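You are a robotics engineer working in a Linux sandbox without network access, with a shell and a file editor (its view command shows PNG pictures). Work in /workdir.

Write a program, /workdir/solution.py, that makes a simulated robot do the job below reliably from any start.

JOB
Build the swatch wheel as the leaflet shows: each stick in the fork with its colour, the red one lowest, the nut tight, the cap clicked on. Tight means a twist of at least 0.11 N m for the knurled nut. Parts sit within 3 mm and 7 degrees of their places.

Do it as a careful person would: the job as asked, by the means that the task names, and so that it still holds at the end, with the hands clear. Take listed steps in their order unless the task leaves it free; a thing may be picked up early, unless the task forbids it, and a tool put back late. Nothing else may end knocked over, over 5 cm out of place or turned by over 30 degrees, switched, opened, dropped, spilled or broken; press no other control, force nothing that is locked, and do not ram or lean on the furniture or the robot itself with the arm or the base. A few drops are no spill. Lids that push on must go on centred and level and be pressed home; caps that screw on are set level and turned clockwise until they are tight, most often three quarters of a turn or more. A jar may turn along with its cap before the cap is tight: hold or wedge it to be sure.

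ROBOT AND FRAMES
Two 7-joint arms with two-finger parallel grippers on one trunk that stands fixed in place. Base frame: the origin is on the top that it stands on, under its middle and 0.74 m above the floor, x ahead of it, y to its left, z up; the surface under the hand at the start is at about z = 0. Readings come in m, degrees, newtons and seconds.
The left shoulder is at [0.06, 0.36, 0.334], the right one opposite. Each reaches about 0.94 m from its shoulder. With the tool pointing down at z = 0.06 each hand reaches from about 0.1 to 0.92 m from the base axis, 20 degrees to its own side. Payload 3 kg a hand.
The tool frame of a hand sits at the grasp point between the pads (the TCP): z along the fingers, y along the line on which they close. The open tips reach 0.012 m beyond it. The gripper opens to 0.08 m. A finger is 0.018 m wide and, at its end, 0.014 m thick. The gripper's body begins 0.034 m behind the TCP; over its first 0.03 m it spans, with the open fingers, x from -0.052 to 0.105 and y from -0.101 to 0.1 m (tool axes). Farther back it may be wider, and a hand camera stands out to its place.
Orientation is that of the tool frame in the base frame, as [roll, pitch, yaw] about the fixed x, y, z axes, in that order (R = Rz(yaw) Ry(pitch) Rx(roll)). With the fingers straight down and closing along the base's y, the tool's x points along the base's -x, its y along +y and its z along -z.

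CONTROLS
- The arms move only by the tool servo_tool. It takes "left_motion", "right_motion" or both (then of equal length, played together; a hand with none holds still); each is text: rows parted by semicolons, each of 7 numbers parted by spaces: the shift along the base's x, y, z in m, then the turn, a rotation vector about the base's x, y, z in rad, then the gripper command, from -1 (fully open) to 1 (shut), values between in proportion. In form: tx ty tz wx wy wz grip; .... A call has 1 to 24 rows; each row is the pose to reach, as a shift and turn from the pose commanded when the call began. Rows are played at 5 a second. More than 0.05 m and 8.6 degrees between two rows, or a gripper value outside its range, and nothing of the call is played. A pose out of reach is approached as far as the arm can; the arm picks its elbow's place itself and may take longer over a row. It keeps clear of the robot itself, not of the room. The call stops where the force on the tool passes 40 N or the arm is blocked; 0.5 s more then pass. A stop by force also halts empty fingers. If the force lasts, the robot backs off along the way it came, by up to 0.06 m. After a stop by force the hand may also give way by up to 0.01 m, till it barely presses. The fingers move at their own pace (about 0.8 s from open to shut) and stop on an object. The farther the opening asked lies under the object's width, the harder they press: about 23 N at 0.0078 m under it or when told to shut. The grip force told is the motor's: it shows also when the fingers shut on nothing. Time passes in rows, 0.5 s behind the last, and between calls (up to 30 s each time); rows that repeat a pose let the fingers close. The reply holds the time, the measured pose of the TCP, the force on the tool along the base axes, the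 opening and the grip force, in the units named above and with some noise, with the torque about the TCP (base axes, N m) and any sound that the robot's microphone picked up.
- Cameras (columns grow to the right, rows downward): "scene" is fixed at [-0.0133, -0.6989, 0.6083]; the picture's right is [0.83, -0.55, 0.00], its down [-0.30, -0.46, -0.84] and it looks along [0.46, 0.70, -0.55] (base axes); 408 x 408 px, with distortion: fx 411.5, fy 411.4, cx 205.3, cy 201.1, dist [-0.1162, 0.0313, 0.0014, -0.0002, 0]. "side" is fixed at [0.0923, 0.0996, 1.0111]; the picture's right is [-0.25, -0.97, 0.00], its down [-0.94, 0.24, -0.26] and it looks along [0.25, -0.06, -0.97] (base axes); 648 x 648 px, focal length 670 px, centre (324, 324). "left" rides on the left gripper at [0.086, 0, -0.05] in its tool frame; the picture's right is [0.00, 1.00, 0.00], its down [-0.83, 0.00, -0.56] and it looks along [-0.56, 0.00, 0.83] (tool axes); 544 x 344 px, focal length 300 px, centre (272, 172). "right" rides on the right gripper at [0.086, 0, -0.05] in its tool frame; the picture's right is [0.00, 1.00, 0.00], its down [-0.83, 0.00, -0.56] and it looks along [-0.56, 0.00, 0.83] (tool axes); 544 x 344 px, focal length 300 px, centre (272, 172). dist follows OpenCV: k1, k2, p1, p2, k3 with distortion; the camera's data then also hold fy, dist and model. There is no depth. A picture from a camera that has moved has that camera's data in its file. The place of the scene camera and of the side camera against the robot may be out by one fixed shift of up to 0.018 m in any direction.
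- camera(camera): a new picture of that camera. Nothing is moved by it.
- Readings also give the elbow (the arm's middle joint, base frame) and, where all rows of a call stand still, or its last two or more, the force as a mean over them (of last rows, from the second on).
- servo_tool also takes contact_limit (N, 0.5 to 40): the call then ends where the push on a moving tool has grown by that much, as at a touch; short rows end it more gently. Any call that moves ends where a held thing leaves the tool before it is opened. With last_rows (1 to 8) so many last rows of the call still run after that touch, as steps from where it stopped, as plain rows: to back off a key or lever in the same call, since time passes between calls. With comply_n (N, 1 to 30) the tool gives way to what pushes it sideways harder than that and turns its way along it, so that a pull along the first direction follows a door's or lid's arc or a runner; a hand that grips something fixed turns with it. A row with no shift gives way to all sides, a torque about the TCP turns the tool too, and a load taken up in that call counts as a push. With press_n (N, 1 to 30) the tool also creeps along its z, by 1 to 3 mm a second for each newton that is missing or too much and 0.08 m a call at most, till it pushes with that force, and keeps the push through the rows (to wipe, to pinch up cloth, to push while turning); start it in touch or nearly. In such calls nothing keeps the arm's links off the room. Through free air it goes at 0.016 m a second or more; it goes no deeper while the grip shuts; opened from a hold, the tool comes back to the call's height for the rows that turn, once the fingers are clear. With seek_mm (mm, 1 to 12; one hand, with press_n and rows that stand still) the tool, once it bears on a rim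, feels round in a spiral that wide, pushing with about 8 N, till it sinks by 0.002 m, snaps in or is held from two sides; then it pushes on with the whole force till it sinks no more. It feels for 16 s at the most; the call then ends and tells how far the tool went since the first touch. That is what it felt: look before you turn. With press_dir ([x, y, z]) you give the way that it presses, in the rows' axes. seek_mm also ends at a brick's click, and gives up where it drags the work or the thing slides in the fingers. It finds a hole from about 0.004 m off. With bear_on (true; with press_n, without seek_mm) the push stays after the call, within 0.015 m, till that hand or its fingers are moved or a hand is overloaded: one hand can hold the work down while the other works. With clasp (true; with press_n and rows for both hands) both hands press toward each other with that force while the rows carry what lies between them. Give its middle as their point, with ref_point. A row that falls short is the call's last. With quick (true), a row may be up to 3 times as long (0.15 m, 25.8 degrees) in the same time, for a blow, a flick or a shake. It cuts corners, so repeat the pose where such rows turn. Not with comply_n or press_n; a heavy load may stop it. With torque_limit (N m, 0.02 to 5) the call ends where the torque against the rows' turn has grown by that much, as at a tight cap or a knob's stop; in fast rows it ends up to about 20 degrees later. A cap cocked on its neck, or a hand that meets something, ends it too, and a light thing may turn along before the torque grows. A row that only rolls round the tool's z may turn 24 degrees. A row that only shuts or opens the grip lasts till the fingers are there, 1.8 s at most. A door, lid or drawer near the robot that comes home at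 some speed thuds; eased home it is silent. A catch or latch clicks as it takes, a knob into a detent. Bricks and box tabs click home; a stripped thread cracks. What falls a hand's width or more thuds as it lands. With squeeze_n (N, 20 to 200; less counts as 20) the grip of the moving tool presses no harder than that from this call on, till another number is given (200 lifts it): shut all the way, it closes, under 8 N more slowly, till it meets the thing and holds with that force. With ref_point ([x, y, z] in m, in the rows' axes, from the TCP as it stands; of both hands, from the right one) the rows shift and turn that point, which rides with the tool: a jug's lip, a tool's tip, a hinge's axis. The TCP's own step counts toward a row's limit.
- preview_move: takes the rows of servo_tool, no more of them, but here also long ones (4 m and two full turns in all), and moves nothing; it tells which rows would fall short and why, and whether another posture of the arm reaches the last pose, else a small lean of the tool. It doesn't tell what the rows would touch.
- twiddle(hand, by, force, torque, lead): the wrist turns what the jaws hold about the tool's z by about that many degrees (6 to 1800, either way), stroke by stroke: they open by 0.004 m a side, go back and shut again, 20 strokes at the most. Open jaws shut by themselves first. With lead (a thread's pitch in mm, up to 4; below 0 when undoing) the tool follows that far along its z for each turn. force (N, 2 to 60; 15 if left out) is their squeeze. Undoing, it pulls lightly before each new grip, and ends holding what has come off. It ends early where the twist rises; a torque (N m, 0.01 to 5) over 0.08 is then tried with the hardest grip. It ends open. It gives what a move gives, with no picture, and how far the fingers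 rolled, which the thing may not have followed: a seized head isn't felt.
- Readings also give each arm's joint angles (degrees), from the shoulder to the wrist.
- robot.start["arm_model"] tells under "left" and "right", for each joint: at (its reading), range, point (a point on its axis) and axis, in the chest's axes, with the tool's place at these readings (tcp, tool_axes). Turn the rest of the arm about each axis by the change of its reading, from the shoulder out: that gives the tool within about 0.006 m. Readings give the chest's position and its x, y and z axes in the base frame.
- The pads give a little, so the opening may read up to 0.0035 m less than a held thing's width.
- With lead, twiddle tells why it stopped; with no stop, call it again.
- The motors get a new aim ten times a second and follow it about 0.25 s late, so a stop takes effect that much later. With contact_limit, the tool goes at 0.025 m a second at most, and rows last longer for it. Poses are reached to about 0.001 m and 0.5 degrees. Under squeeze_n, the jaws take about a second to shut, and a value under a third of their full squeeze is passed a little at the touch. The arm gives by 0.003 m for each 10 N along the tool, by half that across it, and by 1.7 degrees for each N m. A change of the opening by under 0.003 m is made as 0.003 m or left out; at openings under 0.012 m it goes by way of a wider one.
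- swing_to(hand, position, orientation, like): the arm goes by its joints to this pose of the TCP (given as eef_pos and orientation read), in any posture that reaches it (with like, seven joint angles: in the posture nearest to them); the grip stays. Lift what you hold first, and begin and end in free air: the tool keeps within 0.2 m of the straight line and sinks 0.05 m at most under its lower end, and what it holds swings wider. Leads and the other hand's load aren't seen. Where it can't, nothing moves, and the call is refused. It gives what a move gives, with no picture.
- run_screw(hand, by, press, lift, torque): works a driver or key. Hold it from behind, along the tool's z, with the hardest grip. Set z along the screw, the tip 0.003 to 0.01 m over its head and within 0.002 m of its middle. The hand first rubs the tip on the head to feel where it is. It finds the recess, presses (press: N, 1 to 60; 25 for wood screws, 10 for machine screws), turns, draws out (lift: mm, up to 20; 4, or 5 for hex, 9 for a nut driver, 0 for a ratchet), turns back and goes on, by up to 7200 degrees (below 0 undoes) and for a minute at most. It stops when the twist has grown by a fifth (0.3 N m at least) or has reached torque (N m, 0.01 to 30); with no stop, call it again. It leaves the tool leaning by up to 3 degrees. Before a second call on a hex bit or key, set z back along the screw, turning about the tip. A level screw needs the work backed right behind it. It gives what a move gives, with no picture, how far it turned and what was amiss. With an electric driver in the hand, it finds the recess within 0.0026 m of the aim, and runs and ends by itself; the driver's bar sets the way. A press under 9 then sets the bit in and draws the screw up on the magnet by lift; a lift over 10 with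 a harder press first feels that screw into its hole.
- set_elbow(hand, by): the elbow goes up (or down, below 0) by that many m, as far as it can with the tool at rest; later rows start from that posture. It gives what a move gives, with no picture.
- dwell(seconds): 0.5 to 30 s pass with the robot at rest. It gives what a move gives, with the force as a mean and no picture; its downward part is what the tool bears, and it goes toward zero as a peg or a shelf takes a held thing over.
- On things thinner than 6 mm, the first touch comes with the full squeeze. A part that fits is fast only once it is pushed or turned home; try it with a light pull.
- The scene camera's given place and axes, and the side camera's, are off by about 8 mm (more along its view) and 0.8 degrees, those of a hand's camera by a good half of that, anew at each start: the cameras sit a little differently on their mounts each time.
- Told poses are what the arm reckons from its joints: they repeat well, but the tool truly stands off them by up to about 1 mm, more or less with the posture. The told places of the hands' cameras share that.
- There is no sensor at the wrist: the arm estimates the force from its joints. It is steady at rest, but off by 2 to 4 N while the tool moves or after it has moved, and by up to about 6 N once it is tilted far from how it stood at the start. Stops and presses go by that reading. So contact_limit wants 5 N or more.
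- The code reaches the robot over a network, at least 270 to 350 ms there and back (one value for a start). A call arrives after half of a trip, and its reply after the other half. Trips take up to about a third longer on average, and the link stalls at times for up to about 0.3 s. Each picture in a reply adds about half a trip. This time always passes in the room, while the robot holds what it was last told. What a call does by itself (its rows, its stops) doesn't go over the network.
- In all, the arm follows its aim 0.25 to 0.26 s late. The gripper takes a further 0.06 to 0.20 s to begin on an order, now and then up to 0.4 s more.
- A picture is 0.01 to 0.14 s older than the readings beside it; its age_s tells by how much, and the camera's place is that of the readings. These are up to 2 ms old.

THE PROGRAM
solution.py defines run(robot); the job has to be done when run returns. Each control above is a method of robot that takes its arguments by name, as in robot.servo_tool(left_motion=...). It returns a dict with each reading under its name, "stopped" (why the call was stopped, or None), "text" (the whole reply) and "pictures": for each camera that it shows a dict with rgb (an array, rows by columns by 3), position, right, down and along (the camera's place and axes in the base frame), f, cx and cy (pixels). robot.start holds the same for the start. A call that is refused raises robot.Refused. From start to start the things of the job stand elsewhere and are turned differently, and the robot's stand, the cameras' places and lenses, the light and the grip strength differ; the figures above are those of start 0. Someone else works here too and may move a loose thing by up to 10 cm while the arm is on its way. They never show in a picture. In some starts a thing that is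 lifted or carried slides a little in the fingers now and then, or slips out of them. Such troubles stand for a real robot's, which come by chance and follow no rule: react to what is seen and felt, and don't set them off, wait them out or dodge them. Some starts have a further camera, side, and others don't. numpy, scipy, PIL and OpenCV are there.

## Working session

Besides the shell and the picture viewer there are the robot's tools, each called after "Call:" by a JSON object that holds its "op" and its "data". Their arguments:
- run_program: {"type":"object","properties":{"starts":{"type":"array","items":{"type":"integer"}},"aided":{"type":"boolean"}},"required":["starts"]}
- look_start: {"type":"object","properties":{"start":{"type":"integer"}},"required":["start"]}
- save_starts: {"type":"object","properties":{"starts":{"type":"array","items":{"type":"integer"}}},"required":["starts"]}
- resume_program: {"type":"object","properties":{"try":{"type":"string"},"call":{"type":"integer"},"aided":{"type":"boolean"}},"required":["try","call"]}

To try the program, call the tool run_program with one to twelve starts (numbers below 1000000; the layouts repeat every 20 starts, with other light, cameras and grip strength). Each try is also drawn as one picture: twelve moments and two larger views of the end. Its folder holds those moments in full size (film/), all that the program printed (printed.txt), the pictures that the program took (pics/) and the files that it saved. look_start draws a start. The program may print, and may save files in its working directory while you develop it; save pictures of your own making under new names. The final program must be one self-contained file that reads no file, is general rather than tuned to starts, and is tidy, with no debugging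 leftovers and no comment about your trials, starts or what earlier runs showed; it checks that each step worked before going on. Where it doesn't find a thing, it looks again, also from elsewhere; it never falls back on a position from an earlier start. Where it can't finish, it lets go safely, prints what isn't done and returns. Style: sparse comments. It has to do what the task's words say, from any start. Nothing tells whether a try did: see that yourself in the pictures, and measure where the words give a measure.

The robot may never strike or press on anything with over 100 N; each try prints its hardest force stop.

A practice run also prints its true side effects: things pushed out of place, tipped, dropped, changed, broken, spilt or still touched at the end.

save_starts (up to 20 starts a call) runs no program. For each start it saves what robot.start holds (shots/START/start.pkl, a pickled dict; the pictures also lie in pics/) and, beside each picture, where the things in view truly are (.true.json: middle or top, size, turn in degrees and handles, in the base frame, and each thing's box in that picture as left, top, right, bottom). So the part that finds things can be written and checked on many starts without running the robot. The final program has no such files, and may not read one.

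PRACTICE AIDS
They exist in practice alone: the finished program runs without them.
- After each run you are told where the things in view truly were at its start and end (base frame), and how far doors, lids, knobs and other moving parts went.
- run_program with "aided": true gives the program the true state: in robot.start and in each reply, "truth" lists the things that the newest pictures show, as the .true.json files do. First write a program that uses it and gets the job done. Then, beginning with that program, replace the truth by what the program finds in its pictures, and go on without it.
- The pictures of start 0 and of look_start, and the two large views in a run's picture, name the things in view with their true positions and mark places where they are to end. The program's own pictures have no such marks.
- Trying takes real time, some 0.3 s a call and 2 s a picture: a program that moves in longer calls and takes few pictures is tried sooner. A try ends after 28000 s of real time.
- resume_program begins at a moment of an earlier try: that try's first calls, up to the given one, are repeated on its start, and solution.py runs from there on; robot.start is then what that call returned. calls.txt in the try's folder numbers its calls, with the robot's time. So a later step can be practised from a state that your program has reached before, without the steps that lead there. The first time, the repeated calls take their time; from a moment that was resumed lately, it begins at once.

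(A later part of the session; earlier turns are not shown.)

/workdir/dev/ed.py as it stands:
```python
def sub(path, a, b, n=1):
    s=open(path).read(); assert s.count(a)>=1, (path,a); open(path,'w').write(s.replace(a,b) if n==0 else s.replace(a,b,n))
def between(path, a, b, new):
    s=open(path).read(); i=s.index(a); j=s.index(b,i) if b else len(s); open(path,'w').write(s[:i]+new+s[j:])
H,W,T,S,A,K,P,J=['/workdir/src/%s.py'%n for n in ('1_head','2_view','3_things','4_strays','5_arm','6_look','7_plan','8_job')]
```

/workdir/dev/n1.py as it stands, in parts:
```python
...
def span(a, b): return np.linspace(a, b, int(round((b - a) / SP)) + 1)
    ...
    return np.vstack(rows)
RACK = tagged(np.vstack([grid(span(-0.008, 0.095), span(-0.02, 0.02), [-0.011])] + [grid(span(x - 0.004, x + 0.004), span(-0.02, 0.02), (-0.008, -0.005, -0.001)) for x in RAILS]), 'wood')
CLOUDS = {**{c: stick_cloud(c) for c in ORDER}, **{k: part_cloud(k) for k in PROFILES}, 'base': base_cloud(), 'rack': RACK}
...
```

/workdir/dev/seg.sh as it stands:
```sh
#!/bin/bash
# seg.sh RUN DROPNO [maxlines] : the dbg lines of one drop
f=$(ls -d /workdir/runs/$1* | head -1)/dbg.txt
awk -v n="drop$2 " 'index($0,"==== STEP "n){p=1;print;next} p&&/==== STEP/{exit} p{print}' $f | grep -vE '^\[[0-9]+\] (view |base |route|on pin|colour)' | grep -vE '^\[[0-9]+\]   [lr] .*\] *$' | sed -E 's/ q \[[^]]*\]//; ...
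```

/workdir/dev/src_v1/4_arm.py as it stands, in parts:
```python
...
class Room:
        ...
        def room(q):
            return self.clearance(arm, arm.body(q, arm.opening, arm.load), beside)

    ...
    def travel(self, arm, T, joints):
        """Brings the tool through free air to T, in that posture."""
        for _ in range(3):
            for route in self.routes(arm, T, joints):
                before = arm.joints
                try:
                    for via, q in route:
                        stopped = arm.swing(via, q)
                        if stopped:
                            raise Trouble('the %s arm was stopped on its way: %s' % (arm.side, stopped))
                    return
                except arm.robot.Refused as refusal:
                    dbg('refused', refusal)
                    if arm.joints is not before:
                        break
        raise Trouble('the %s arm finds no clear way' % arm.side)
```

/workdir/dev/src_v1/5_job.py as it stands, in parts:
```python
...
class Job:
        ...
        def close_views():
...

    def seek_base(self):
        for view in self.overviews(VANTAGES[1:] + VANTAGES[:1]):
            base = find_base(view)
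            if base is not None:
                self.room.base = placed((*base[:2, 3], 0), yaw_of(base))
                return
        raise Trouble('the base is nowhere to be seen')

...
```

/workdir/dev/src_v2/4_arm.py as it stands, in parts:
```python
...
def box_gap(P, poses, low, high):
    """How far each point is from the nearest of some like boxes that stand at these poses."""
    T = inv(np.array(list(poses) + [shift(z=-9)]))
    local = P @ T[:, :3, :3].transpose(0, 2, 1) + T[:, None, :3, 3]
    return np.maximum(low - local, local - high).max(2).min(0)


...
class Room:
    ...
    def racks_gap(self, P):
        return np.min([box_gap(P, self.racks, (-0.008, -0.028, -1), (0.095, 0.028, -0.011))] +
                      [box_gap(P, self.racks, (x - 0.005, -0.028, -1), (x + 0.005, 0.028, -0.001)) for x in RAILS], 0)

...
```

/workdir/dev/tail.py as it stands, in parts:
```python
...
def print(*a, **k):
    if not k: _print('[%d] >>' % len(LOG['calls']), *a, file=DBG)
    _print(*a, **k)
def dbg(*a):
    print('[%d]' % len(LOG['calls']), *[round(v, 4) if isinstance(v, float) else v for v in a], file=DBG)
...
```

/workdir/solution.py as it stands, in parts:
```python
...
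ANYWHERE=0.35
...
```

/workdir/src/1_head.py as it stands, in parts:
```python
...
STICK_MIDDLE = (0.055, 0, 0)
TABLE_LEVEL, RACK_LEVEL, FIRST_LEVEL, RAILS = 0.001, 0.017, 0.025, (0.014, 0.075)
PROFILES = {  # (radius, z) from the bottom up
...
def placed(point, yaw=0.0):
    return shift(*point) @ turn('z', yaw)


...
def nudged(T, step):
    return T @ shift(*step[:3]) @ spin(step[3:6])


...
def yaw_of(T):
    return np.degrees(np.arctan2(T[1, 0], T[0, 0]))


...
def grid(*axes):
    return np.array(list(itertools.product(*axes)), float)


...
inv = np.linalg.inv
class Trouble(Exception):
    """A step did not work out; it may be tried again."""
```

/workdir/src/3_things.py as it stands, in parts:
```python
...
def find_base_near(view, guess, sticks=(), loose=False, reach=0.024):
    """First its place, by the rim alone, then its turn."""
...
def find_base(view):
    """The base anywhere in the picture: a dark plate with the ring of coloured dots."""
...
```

View /workdir/view/a.png

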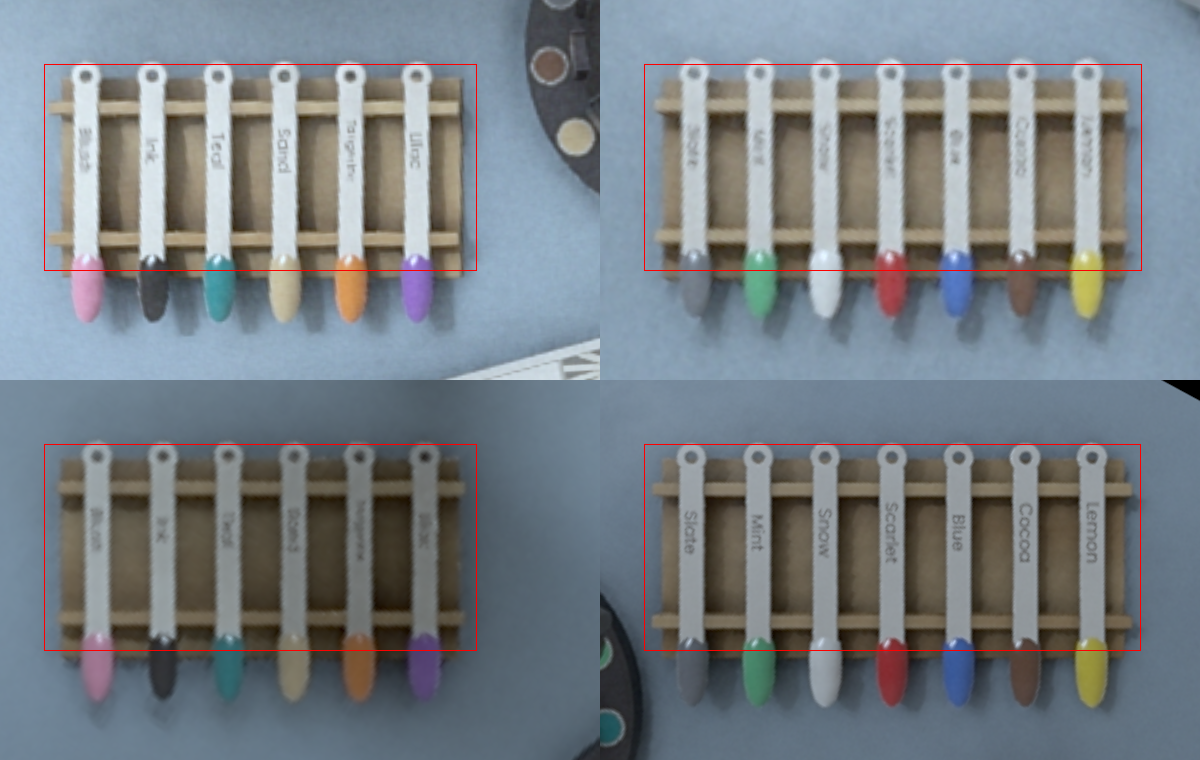

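```bash
cd /workdir; dev/seg.sh 065_start313 12 26; echo; dev/seg.sh 065_start314 11 14; grep -m1 "found" runs/065_start314/dbg.txt | cut -c1-150; grep "leaflet" runs/065_start31[347]/dbg.txt; grep "base" runs/065_start313/dbg.txt | tail -1;  grep "base" runs/065_start314/dbg.txt | tail -1
```

```text
[1760] ==== STEP drop12 cap
[1760] SOAK D11 cap [?] OK
[1780] guess cap [ 385.95 -138.9 11. ] 162.5413
[1791] spot cap [-62.49 178.32 14.69] [-0.01 0.07 -1. ] [ 0.22 -0.97 -0.07] 183.088 0.9301
[1791] TRUTH [?]
[1791] REACH cap left 2.69 lean -12 w 0.0154 0.0254 [-10.09 0.02 14.41] False [-1.04 -3.86 0. ]
[1797] l [ 385.4 -141.6 29.5] w 0.0253 F [-2. 0.2 -0.3] stopped in row 3 (left hand): the force on the tool changed by as much as was asked; the commanded pose now lies on the row's line, as
[1800] l [ 385.2 -142. 30.1] w 0.0127 F [-1.6 -0.4 -0.8] stopped in row 3 (left hand): the force on the tool changed by as much as was asked; the commanded pose now lies on the row's line, a
[1803] >> Setback the left hand did not get through: stopped in row 3 (left hand): the force on the tool changed by as much as was asked; the commanded pose now lies on the row's line, as fa
[1821] guess cap [ 384.94 -136.94 12.9 ] 191.9163
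[1832] spot cap [-64.3 177.93 15.72] [-0.01 0.12 -0.99] [ 0.13 -0.98 -0.12] 198.9837 0.8653
[1832] TRUTH [?]
[1832] REACH cap right 2.51 lean 12 w 0.0154 0.0254 [-10.31 0.08 13.86] False [ 0. 0. -0.]
[1841] r [ 385.2 -141.8 29.7] w 0.0258 F [0.7 0.9 3.2] stopped in row 4 (right hand): the force on the tool changed by as much as was asked; the commanded pose now lies on the row's line, as
[1844] r [ 385.4 -141.5 29.8] w 0.0134 F [0.7 2.8 1.1] stopped in row 3 (right hand): the force on the tool changed by as much as was asked; the commanded pose now lies on the row's line, as
[1847] >> Setback the right hand did not get through: stopped in row 3 (right hand): the force on the tool changed by as much as was asked; the commanded pose now lies on the row's line, as 
[1865] guess cap [ 385.02 -137.39 13.47] 190.9984
[1876] spot cap [-64.14 177.41 15.04] [-0.01 0.05 -1. ] [ 0.16 -0.99 -0.05] 206.4097 0.9166
[1876] TRUTH [?]
[1876] REACH cap left 2.9 lean 12 w 0.0154 0.0254 [-10.02 -0. 14.57] False [-0. -3.91 0.83]
[1884] l [ 385.4 -141.4 30. ] w 0.0258 F [-2.5 -2. 0.9] stopped in row 17 (left hand): the force on the tool changed by as much as was asked; the commanded pose now lies on the row's line, a
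[1887] >> Setback the left hand did not get through: stopped in row 17 (left hand): the force on the tool changed by as much as was asked; the commanded pose now lies on the row's line, as f
[1905] guess cap [ 385.18 -136.99 12.76] 191.9757
[1916] spot cap [-63.85 177.49 14.77] [-0.02 0.07 -1. ] [ 0.16 -0.98 -0.07] 199.497 0.9089
[1916] TRUTH [?]
[1916] REACH cap left 3.77 lean 25 w 0.0154 0.0254 [-10.27 -0.07 13.93] False [-1.04 -3.86 0. ]

[1381] ==== STEP drop11 cap
[1401] guess cap [376.83 78.51 20.33] 119.4235
[1412] spot cap [-16.15 70.93 20.27] [ 0.03 0.01 -1. ] [-0.95 -0.32 -0.03] 134.314 0.8127
[1412] TRUTH [?]
[1412] >> Setback the cap cannot be reached
[1431] guess cap [376.78 78.39 19.88] 164.3519
[1442] spot cap [-16.06 70.51 20.61] [ 0.05 0.02 -1. ] [-0.92 -0.38 -0.05] 162.5407 0.7942
[1442] TRUTH [?]
[1442] >> Setback the cap cannot be reached
[1461] guess cap [376.7 78.5 21.66] 164.704
[1472] spot cap [-16.2 71.02 20.02] [ 0.01 0. -1. ] [-0.96 -0.29 -0.01] 159.6403 0.7716
[1472] TRUTH [?]
[1472] >> Setback the cap cannot be reached
[1491] guess cap [376.53 78.18 21.8 ] 166.1695
[69] found 0 collar [178. 190.   0.] washer [560. 516.  -0.] nut [ 156. -162.   -0.] cap [ 387. -262.    8.] blue [255. 450.  17.] red [273. 424.  17.
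runs/065_start313/dbg.txt:[63] leaflet [0.54 0.01 0.  ] 11.0
runs/065_start314/dbg.txt:[63] leaflet [0.57 0.15 0.  ] -8.0
runs/065_start317/dbg.txt:[62] leaflet [0.57 0.02 0.  ] 4.0
[1970] base [319.49  50.05   0.11] [ 0.   -0.   -0.02] 0.791
[1551] base [369.36 152.4   -0.19] [-0.    0.   -0.03] 0.9655
```

```bash
cd /workdir; dev/seg.sh 065_start313 10 30; echo; dev/seg.sh 065_start317 1 30; grep -m1 "found" runs/065_start317/dbg.txt | cut -c1-150
```

```text
[1349] ==== STEP drop10 nut
[1349] SOAK D9 nut [r122 k10.3 z6 t0] F [r201 k10.9 z6 t0] OK
[1369] TRUTH [r155 k10.1 z6 t0]
[1387] guess washer [348.49 22.97 47.45] 514.2147
[1399] spot washer [-29.28 26.27 51.16] [-0.42 -0.9 0.1 ] [-0.09 -0.07 -0.99] 514.8503 0.9632
[1399] TRUTH [r40 k8.0 z47 t172]
[1399] REACH washer left 1.83 lean 0 w 0.0266 0.0366 [ 0.87 0.48 -4.44] False [0. 0. 0.]
[1430] TRUTH [r40 k8.0 z47 t172 err226]
[1430] PLAN washer left 0.1 lean 0 [ 0. 0. 14.] False [ 73.67 18. -0. 131.3 -0.01 30.7 -186.33] [ 50.06 0.63 -0. 155.56 -0. 23.8 50.06]
[1436] part washer [ 208.82 -149.19 -0.18] [-0.46 0.34 -0.11] 0.9371
[1438] part washer [ 208.96 -149.29 -0.34] [ 0.14 -0.09 -0.16] 0.9241
[1445] held washer [ 0.08 0.11 -0.1 ] [ 0. 0.09 -0. ] 0.8325 [ 0.97 0.09 -0.67] [ 0.01 -0.36 -0. ] 0.8574 0.2117 
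[1447] held washer [ 0.1 0.01 -0.06] [-0. 0.07 -0. ] 0.8418 [ 0.55 -0.01 -0.35] [-0.01 -0.1 -0. ] 0.8321 0.0875 
[1449] entry [ 0.32 -0.16 74.4 ]
[1450] down [-0.08 -0.26 50.6 ]
[1453] PLAN nut right 10.98 lean -24 [-5.2 -3. 16.62] False [ 101.43 -21.07 -67.82 170.97 -111.68 21.31 109.46] [ 3.83 0.77 0.29 157.89 80.19 15.67 -118.15]
[1457] refused it found no way there; nothing moved
[1459] refused it found no way there; nothing moved
[1461] refused it found no way there; nothing moved
[1463] refused it found no way there; nothing moved
[1465] refused it found no way there; nothing moved
[1467] refused it found no way there; nothing moved
[1469] refused it found no way there; nothing moved
[1471] refused it found no way there; nothing moved
[1471] >> Setback the right arm cannot swing there: it found no way there; nothing moved
[1483] TRUTH [r155 k10.1 z6 t0]
[1486] PLAN nut right 12.38 lean -24 [-5.2 -3. 16.62] False [ 100.89 -20.99 -67.43 171.07 -111.79 21.14 109.5 ] [ 3.83 0.77 0.29 157.89 80.19 15.67 -118.15]
[1487] refused it found no way there; nothing moved
[1489] refused it found no way there; nothing moved
[1491] refused it found no way there; nothing moved

[184] ==== STEP drop1 collar
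[204] TRUTH [r178 k6.5 z9 t90]
[215] examine collar (array([544.69, 58.86, 9.06]), array([ 0.7 , -0.72, 0. ])) [0.78 0.77 0.59 0.77 0.78 0.6 ]
[215] PLAN collar left 5.28 lean -15 [ 0. 0. 15.92] False [ 40.99 19.45 -7.89 132.81 -22.66 17.3 59.2 ] [ 72.41 20.23 -46.8 132.72 8.89 53.56 106.31]
[222] part collar [559.21 73.54 9.04] [14.53 14.68 -0.02] 0.3691
[224] part collar [561.83 75.04 9.03] [ 2.62 1.5 -0.01] 0.2546
[224] >> Setback the collar is not where it was
[246] TRUTH [r178 k6.5 z9 t90 err342]
[246] PLAN collar right 0.11 lean 0 [ 0. 0. 14.] False [ 62.05 -4.79 0. 165.34 0.01 19.45 22.05] [ 52.79 14.64 0. 134.59 0.01 30.77 52.8 ]
[249] part collar [209.12 -57.39 0.03] [-14.62 -6.19 0.02] 0.3959
[251] part collar [213.73 -62.65 0.06] [ 4.61 -5.26 0.03] 0.3638
[253] >> Setback the fingers missed the collar
[277] TRUTH [r179 k6.5 z9 t90 err347]
[294] examine collar (array([214.89, -61.73, 9. ]), array([ 0.49, -0.87, -0. ])) [0.45 0.42 0.38 0.41 0.39 0.43 0.4 0.44 0.42]
[294] PLAN collar left 2.15 lean 30 [ 0. 0. 16.89] False [ 64.32 25.92 1.21 114.39 7.35 69. 10.47] [ 62.69 22.49 5.53 122.44 33.02 52.22 43.57]
[298] part collar [215.72 -61.71 9. ] [0.82 0.02 0. ] 0.4057
[300] part collar [214.98 -60.69 9.01] [-0.73 1.02 0.01] 0.3317
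[300] >> Setback the collar is not where it was
[316] guess collar [31.6 29.31 9.59] 196.8811
[322] spot collar [339.39 12.41 6.8 ] [ 0.03 0.03 -1. ] [-0.66 -0.75 -0.05] 136.9595 0.323
[322] guess collar [32.75 27.78 10.65] 197.4819
[326] spot collar [341.32 10.4 7. ] [ 0. 0.01 -1. ] [-0.6 -0.8 -0.01] 131.188 0.3551
[326] guess collar [32.61 28.36 12.23] 197.0739
[330] spot collar [340.33 11.51 7.25] [ 0.02 0.03 -1. ] [-0.62 -0.78 -0.03] 140.6039 0.324
[348] TRUTH [r178 k6.5 z9 t90 err346]
[365] examine collar (array([223.32, -71.4 , 9.03]), array([-0.52, 0.85, 0. ])) [0.36 0.35 0.4 0.42 0.42 0.37 0.4 0.41 0.37]
[365] PLAN collar right 2.27 lean 30 [ 0. 0. 16.89] False [ 77.54 2.46 -0.59 152. -32.61 48.98 -27.73] [ 64.98 18.68 1.43 126.4 11.27 63.59 13.85]
[369] part collar [220.16 -73.13 9.03] [-3.17 -1.73 0. ] 0.4005
[371] part collar [221.29 -73.29 9.08] [ 1.13 -0.16 0.05] 0.4284
[373] >> Setback the fingers missed the collar
[69] found 0 collar [489. 177.  -0.] washer [232. 345.  -0.] nut [  84. -189.   -0.] cap [416. -84.   8.] red [284. 351.  17.] white [280. 319.  17.] 
```

```bash
cd /workdir; dev/seg.sh 065_start319 9 16; echo; dev/seg.sh 065_start315 1 22; cat runs/06[2-5]*/dbg.txt | python3 -c "
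import sys,re,collections,numpy as np
S=collections.defaultdict(list)
for l in sys.stdin:
    m=re.match(r'\[\d+\] part (\w+) \[.*\] \[(.*)\] ([\d.]+)',l)
    if m: S['sight '+m[1]].append(float(m[3]))
    m=re.match(r'\[\d+\] examine (\w+) .*\) \[(.*)\]',l)
    if m: S['exam '+m[1]].append(max(map(float,m[2].split())))
    m=re.match(r'\[\d+\] spot (collar|washer|nut|cap) .* ([\d.]+)$',l)
    if m: S['spot '+m[1]].append(float(m[2]))
for k in sorted(S): print(k.ljust(14),len(S[k]),np.histogram(S[k],[0,.3,.35,.4,.45,.5,.55,.6,.65,.7,.8,1.01])[0])
"
```

```text
[1283] ==== STEP drop9 nut
[1283] SOAK D8 nut [r107 k2.6 z6 t0 err3] D [r186 k3.0 z6 t0] OK
[1303] guess nut [225.28 -38. 2.58] 29.8109
[1312] spot nut [ 39.18 -64.53 6.17] [ 0. 0. -1.] [-0.75 -0.66 -0. ] 29.1287 0.6309
[1312] guess nut [385.8 227.83 -3.84] 6.1072
[1328] TRUTH [r411 k2.5 z6 t0]
[1337] TRUTH [r411 k2.5 z6 t0]
[1337] REACH nut left 3.31 lean 60 w 0.0 0.0 [ 6.29 -13.19 25.8 ] False [ 51.74 -67.44 -0. ]
[1342] l [123.6 265.8 25.2] w 0.0 F [ 0. -6.2 3. ] stopped in row 6 (left hand): the force on the tool changed by as much as was asked; the commanded pose now lies on the row's line, as far 
[1348] TRUTH [r412 k2.5 z6 t0]
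[1351] TRUTH [r412 k2.5 z6 t0]
[1351] REACH nut left 3.41 lean 60 w 0.0 0.0 [ 6.29 -13.18 25.8 ] False [ 51.74 -67.44 -0. ]
[1356] l [123. 266.8 25.5] w 0.0 F [-0.2 -5.7 4.1] stopped in row 6 (left hand): the force on the tool changed by as much as was asked; the commanded pose now lies on the row's line, as far 
[1363] guess nut [113.39 284.53 1.62] 498.4039
[1366] spot nut [ 154.83 -383.28 -1.99] [ 1. 0. -0.03] [ 0.03 -0.07 1. ] 495.0414 0.8745
[1366] TRUTH [r412 k2.5 z6 t0]

[206] ==== STEP drop1 collar
[229] guess collar [370.5 35.83 13.49] 94.0895
[238] spot collar [ 2.34 -178.24 9.88] [ 0.02 -0.09 -1. ] [-0.22 0.97 -0.09] 174.9432 0.4835
[238] guess collar [349.21 14.45 13.22] 94.8788
[247] spot collar [ -0.45 -187.68 10.68] [-0.06 -0. -1. ] [ 0.99 0.1 -0.06] 136.6737 0.3283
[247] guess collar [349.21 14.45 13.22] 94.8788
[256] spot collar [ 2. -178.14 10.26] [-0.05 -0.12 -0.99] [-0.21 0.97 -0.11] 123.6196 0.5536
[256] TRUTH [r164 k3.0 z12 t0 err27]
[270] examine collar (array([367.15, 28.57, 8.91]), array([-0.21, 0.98, 0. ])) [0.54 0.55 0.41 0.42 0.54 0.56 0.55 0.55 0.42]
[283] guess collar [363.47 32.68 10.96] 183.5442
[294] spot collar [ 7.09 -175.91 11.38] [ 0.05 -0.26 -0.97] [-0.2 0.94 -0.26] 182.6573 0.4605
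[294] guess collar [364.54 32.58 12.17] 185.0423
[306] spot collar [ 8.15 -190.2 9.27] [-0. 0. -1.] [ 0.32 -0.95 -0. ] 178.457 0.4343
[306] guess collar [362.36 31.61 11.75] 177.8286
[318] spot collar [ 6.77 -175.94 11.43] [ 0.05 -0.27 -0.96] [-0.21 0.94 -0.27] 181.8464 0.4656
[334] guess collar [364.75 34.27 10.42] 160.0543
[343] spot collar [ 8.07 -176.3 11.16] [ 0.04 -0.23 -0.97] [-0.2 0.95 -0.23] 194.5431 0.442
[343] guess collar [599.24 508.03 3.54] 135.8903
[357] spot collar [-323.65 -670.3 -2.09] [-0.02 -0.19 -0.98] [-0.01 -0.98 0.19] 149.3433 0.2248
[357] guess collar [599.24 508.03 3.54] 135.8903
[370] spot collar [-316.88 -659.9 2.76] [ 0.04 0. -1. ] [1. 0.01 0.04] 163.8054 0.2075
[386] TRUTH [r164 k3.0 z12 t0 err475]
exam cap       127 [  0   0   0   0   0   0   0   1   1  18 107]
exam collar    27 [0 0 1 1 3 0 4 2 8 7 1]
exam nut       4 [0 0 0 0 0 0 0 0 1 0 3]
exam washer    1 [0 0 0 0 0 0 0 0 0 0 1]
sight cap      208 [  0   0   0   0   0   2   5   6   7  36 152]
sight collar   179 [ 2  1  4  6  7  5  4 15 26 88 21]
sight nut      116 [  1   0   0   1   0   1   0   0   3   6 104]
sight washer   126 [  1   0   0   0   0   0   0   0   0   2 123]
spot cap       15 [0 0 0 0 0 0 0 0 0 6 9]
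spot collar    46 [12  8  2  6  3  1  1  0  1  7  5]
spot nut       17 [ 0  0  0  0  0  0  0  1  0  3 13]
spot washer    25 [ 0  0  0  0  0  0  0  0  0  0 25]
```

```bash
cd /workdir; cp -r src dev/src_v12b
cd dev; python3 - <<'E'
from ed import *
sub(H,"(0.014, 0.075)","(0.015, 0.079)")
sub(S,"grid(span(-0.008, 0.095), span(-0.02, 0.02), [-0.011])","grid(span(-0.002, 0.101), span(-0.02, 0.02), [-0.011])")
sub(A,"""(-0.008, -0.028, -1), (0.095, 0.028, -0.011))] +
                      [box_gap(P, self.racks, (x - 0.005, -0.028, -1), (x + 0.005, 0.028, -0.001))""","""(-0.005, -0.025, -1), (0.104, 0.025, -0.011))] +
                      [box_gap(P, self.racks, (x - 0.005, -0.025, -1), (x + 0.005, 0.025, -0.001))""")
between(K,"        for _ in range(3):\n            seen, taken, arm.mount","    def seek_base",'''        def adjust():
            fit = least_squares(misses, np.r_[np.zeros(6), self.room.base[:3, 3], yaw_of(self.room.base)],
                                loss='soft_l1', x_scale=[0.001] * 9 + [0.1])
            arm.mount, self.room.base = nudged(told, fit.x), placed((*fit.x[6:8], 0), fit.x[9])
            dbg('calibration', arm.side, fit.x[:9] * 1e3, abs(fit.fun[7:]).reshape(-1, 6).max(1)) if len(seen) > 5 else 0
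            return abs(fit.fun[7:]).reshape(-1, 6).max(1)

        for attempt in range(3):
            seen, taken, arm.mount = [], [], told
            for view in itertools.chain([v for v in far_views if v.arm is arm], close_views()):
                base = find_base(view)
                if base is None and seen:
                    base, share = find_base_near(view, self.room.base, loose=True)
                    base = base if share > 0.7 else None
                if base is not None:
                    seen.append((view.tool, inv(view.camera) @ base))
                    adjust()
            for _ in range(min(attempt + 2, len(seen) - 4)):
                errors = adjust()
                if errors.max() < 8:
                    arm.finger_margin = 6
                    return taken
                del seen[errors.argmax()]
            far_views = []
            self.seek_base()
        raise Trouble('the %s camera could not be calibrated' % arm.side)

''')
E
grep -n "RAILS\|0\.075\|0\.014" /workdir/src/*.py | cut -c1-170; cat t75.py | head -50
```

```text
/workdir/src/1_head.py:27:TABLE_LEVEL, RACK_LEVEL, FIRST_LEVEL, RAILS = 0.001, 0.017, 0.025, (0.015, 0.079)
/workdir/src/1_head.py:30:    'nut': [(0.0125, 0.0038), (0.0125, 0.012)], 'cap': [(0.0077, 0.0002), (0.0077, 0.0147), (0.004, 0.02)]}
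/workdir/src/1_head.py:35:DOWN_LEVEL = {'collar': 0.015, 'washer': 0.056, 'nut': 0.0655, 'cap': 0.0757}  # any higher, it is stuck on the pin
/workdir/src/3_things.py:137:    along, across = np.arange(0.014, 0.076, 0.0005), np.arange(-0.002, 0.0021, 0.001)
/workdir/src/3_things.py:263:    score *= ((uneven < 0.3) & (tint.std(-1) < 0.075) & (tint.mean(-1) > np.median(log[seen]) - 0.75) &
/workdir/src/4_strays.py:50:    rails = [grid(span(x - 0.004, x + 0.004), span(-0.02, 0.02), (-0.008, -0.005, -0.001)) for x in RAILS]
/workdir/src/5_arm.py:10:    across = opening / 2 + np.array([0, 0.007, 0.014])
/workdir/src/5_arm.py:25:    thickness = np.interp(back, (0.016, 0.034), (0.0148, 0.027))
/workdir/src/5_arm.py:28:    mount = [np.interp(x, (-0.03, 0.03, 0.06, 0.075), (0.053, 0.07, 0.07, 0.056)) - back, abs(x - 0.0265) - 0.081, y - 0.024]
/workdir/src/5_arm.py:285:                      [box_gap(P, self.racks, (x - 0.005, -0.025, -1), (x + 0.005, 0.025, -0.001)) for x in RAILS], 0)
/workdir/src/6_look.py:159:            same = [group for group in groups if length(apply(group[1], STICK_MIDDLE) - middle) < 0.014]
/workdir/src/6_look.py:190:                    if k == kind and share > 0.45 and all(length(middle_of(kind, T) - P) > 0.014 for P in others)]
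/workdir/src/7_plan.py:27:    return Grasp(0.04 * abs(lean), pose, lean, width, width + 0.014, False)
/workdir/src/7_plan.py:75:                  own[abs(CLOUDS[name][:, 0] - at) < 0.009]) for at in np.arange(0.014, 0.112, 0.005)]
/workdir/src/7_plan.py:223:                (0.04, 0.03, 0.05, 0.06, 0.0, 0.075, 0.1), leans, (False, True), (False, True))], sequel)
/workdir/src/7_plan.py:273:            spots = apply(thing, grid((0.055, 0.03, 0.075, 0.005), [0], [0]))
/workdir/src/7_plan.py:297:        opening = grasp.width + 0.014
/workdir/src/8_job.py:72:        self.release(arm, 0.014)
/workdir/src/8_job.py:131:            grasp, turned = stick_grasp(0.075, 0), giver.held @ turn('x', 180)
/workdir/src/8_job.py:142:        self.release(giver if taker.holds else taker, 0.014)
from t72 import *
def setup2(seed):
    rng=np.random.default_rng(seed); s=seed%20; job=make(s); room=job.room
    name=str(rng.choice(['washer','nut','cap'] if seed//20%2 else ORDER))
    if name not in room.loose: name='nut'
    if not ready(job,name)[0]: return None
    k=PARTS.index(name); room.stack=min(13,k-1)
    for n in PARTS[:k]: room.loose.pop(n,None)
    T0=room.loose[name]
    for _ in range(300):
        a=rng.uniform(0,2*np.pi); T=shift(*(rng.uniform(.04,.1)*np.array([np.cos(a),np.sin(a),0])))@T0
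        if name in COLOURS: T=at_rest(name,T@shift(.055)@turn('z',rng.uniform(-20,20))@shift(-.055))
        Q=apply(T,points_of(name))*(1,1,0); p=middle_of(name,T)*(1,1,0)
        st,room.stack=room.stack,0; things=room.things_gap(Q,name).min(); room.stack=st
        g=dict(things=things,leaf=room.leaflet_gap(Q).min()+.005,robot=min((length(Q)-.06).min(),*((length(Q[:,:2]-a.shoulder[:2])-.08).min() for a in room.arms)))
        if min(g.values())>.005 and not job.lookout.behind_leaflet(p) and p[0]>0: break
    else: return None
    room.loose[name]=T; g['hub']=length(p-room.base[:3,3])
    return job,name,p,g
def trial2(seed):
    S=setup2(seed)
    if S is None: return None
    job,name,p,g=S; t0=time.time(); plan,o=ready(job,name)
    r=bool(plan),seed,seed%20,name,(p[:2]*1e3).round().tolist(),{k:round(v*1e3) for k,v in g.items()},o,round(time.time()-t0)
    if not plan or len(sys.argv)>2: print(*r,flush=True)
    return r
if __name__=='__main__':
    seeds=range(int(sys.argv[1])) if len(sys.argv)==2 else list(map(int,sys.argv[1:]))
    with mp.Pool(2) as p: R=[r for r in p.map(trial2,seeds,2) if r]
    for lab,sel in (('sticks',[r for r in R if r[3] in COLOURS]),('parts',[r for r in R if r[3] not in COLOURS])):
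        print(lab,sum(r[0] for r in sel),len(sel),'max time',max([r[-1] for r in sel]+[0]))
```

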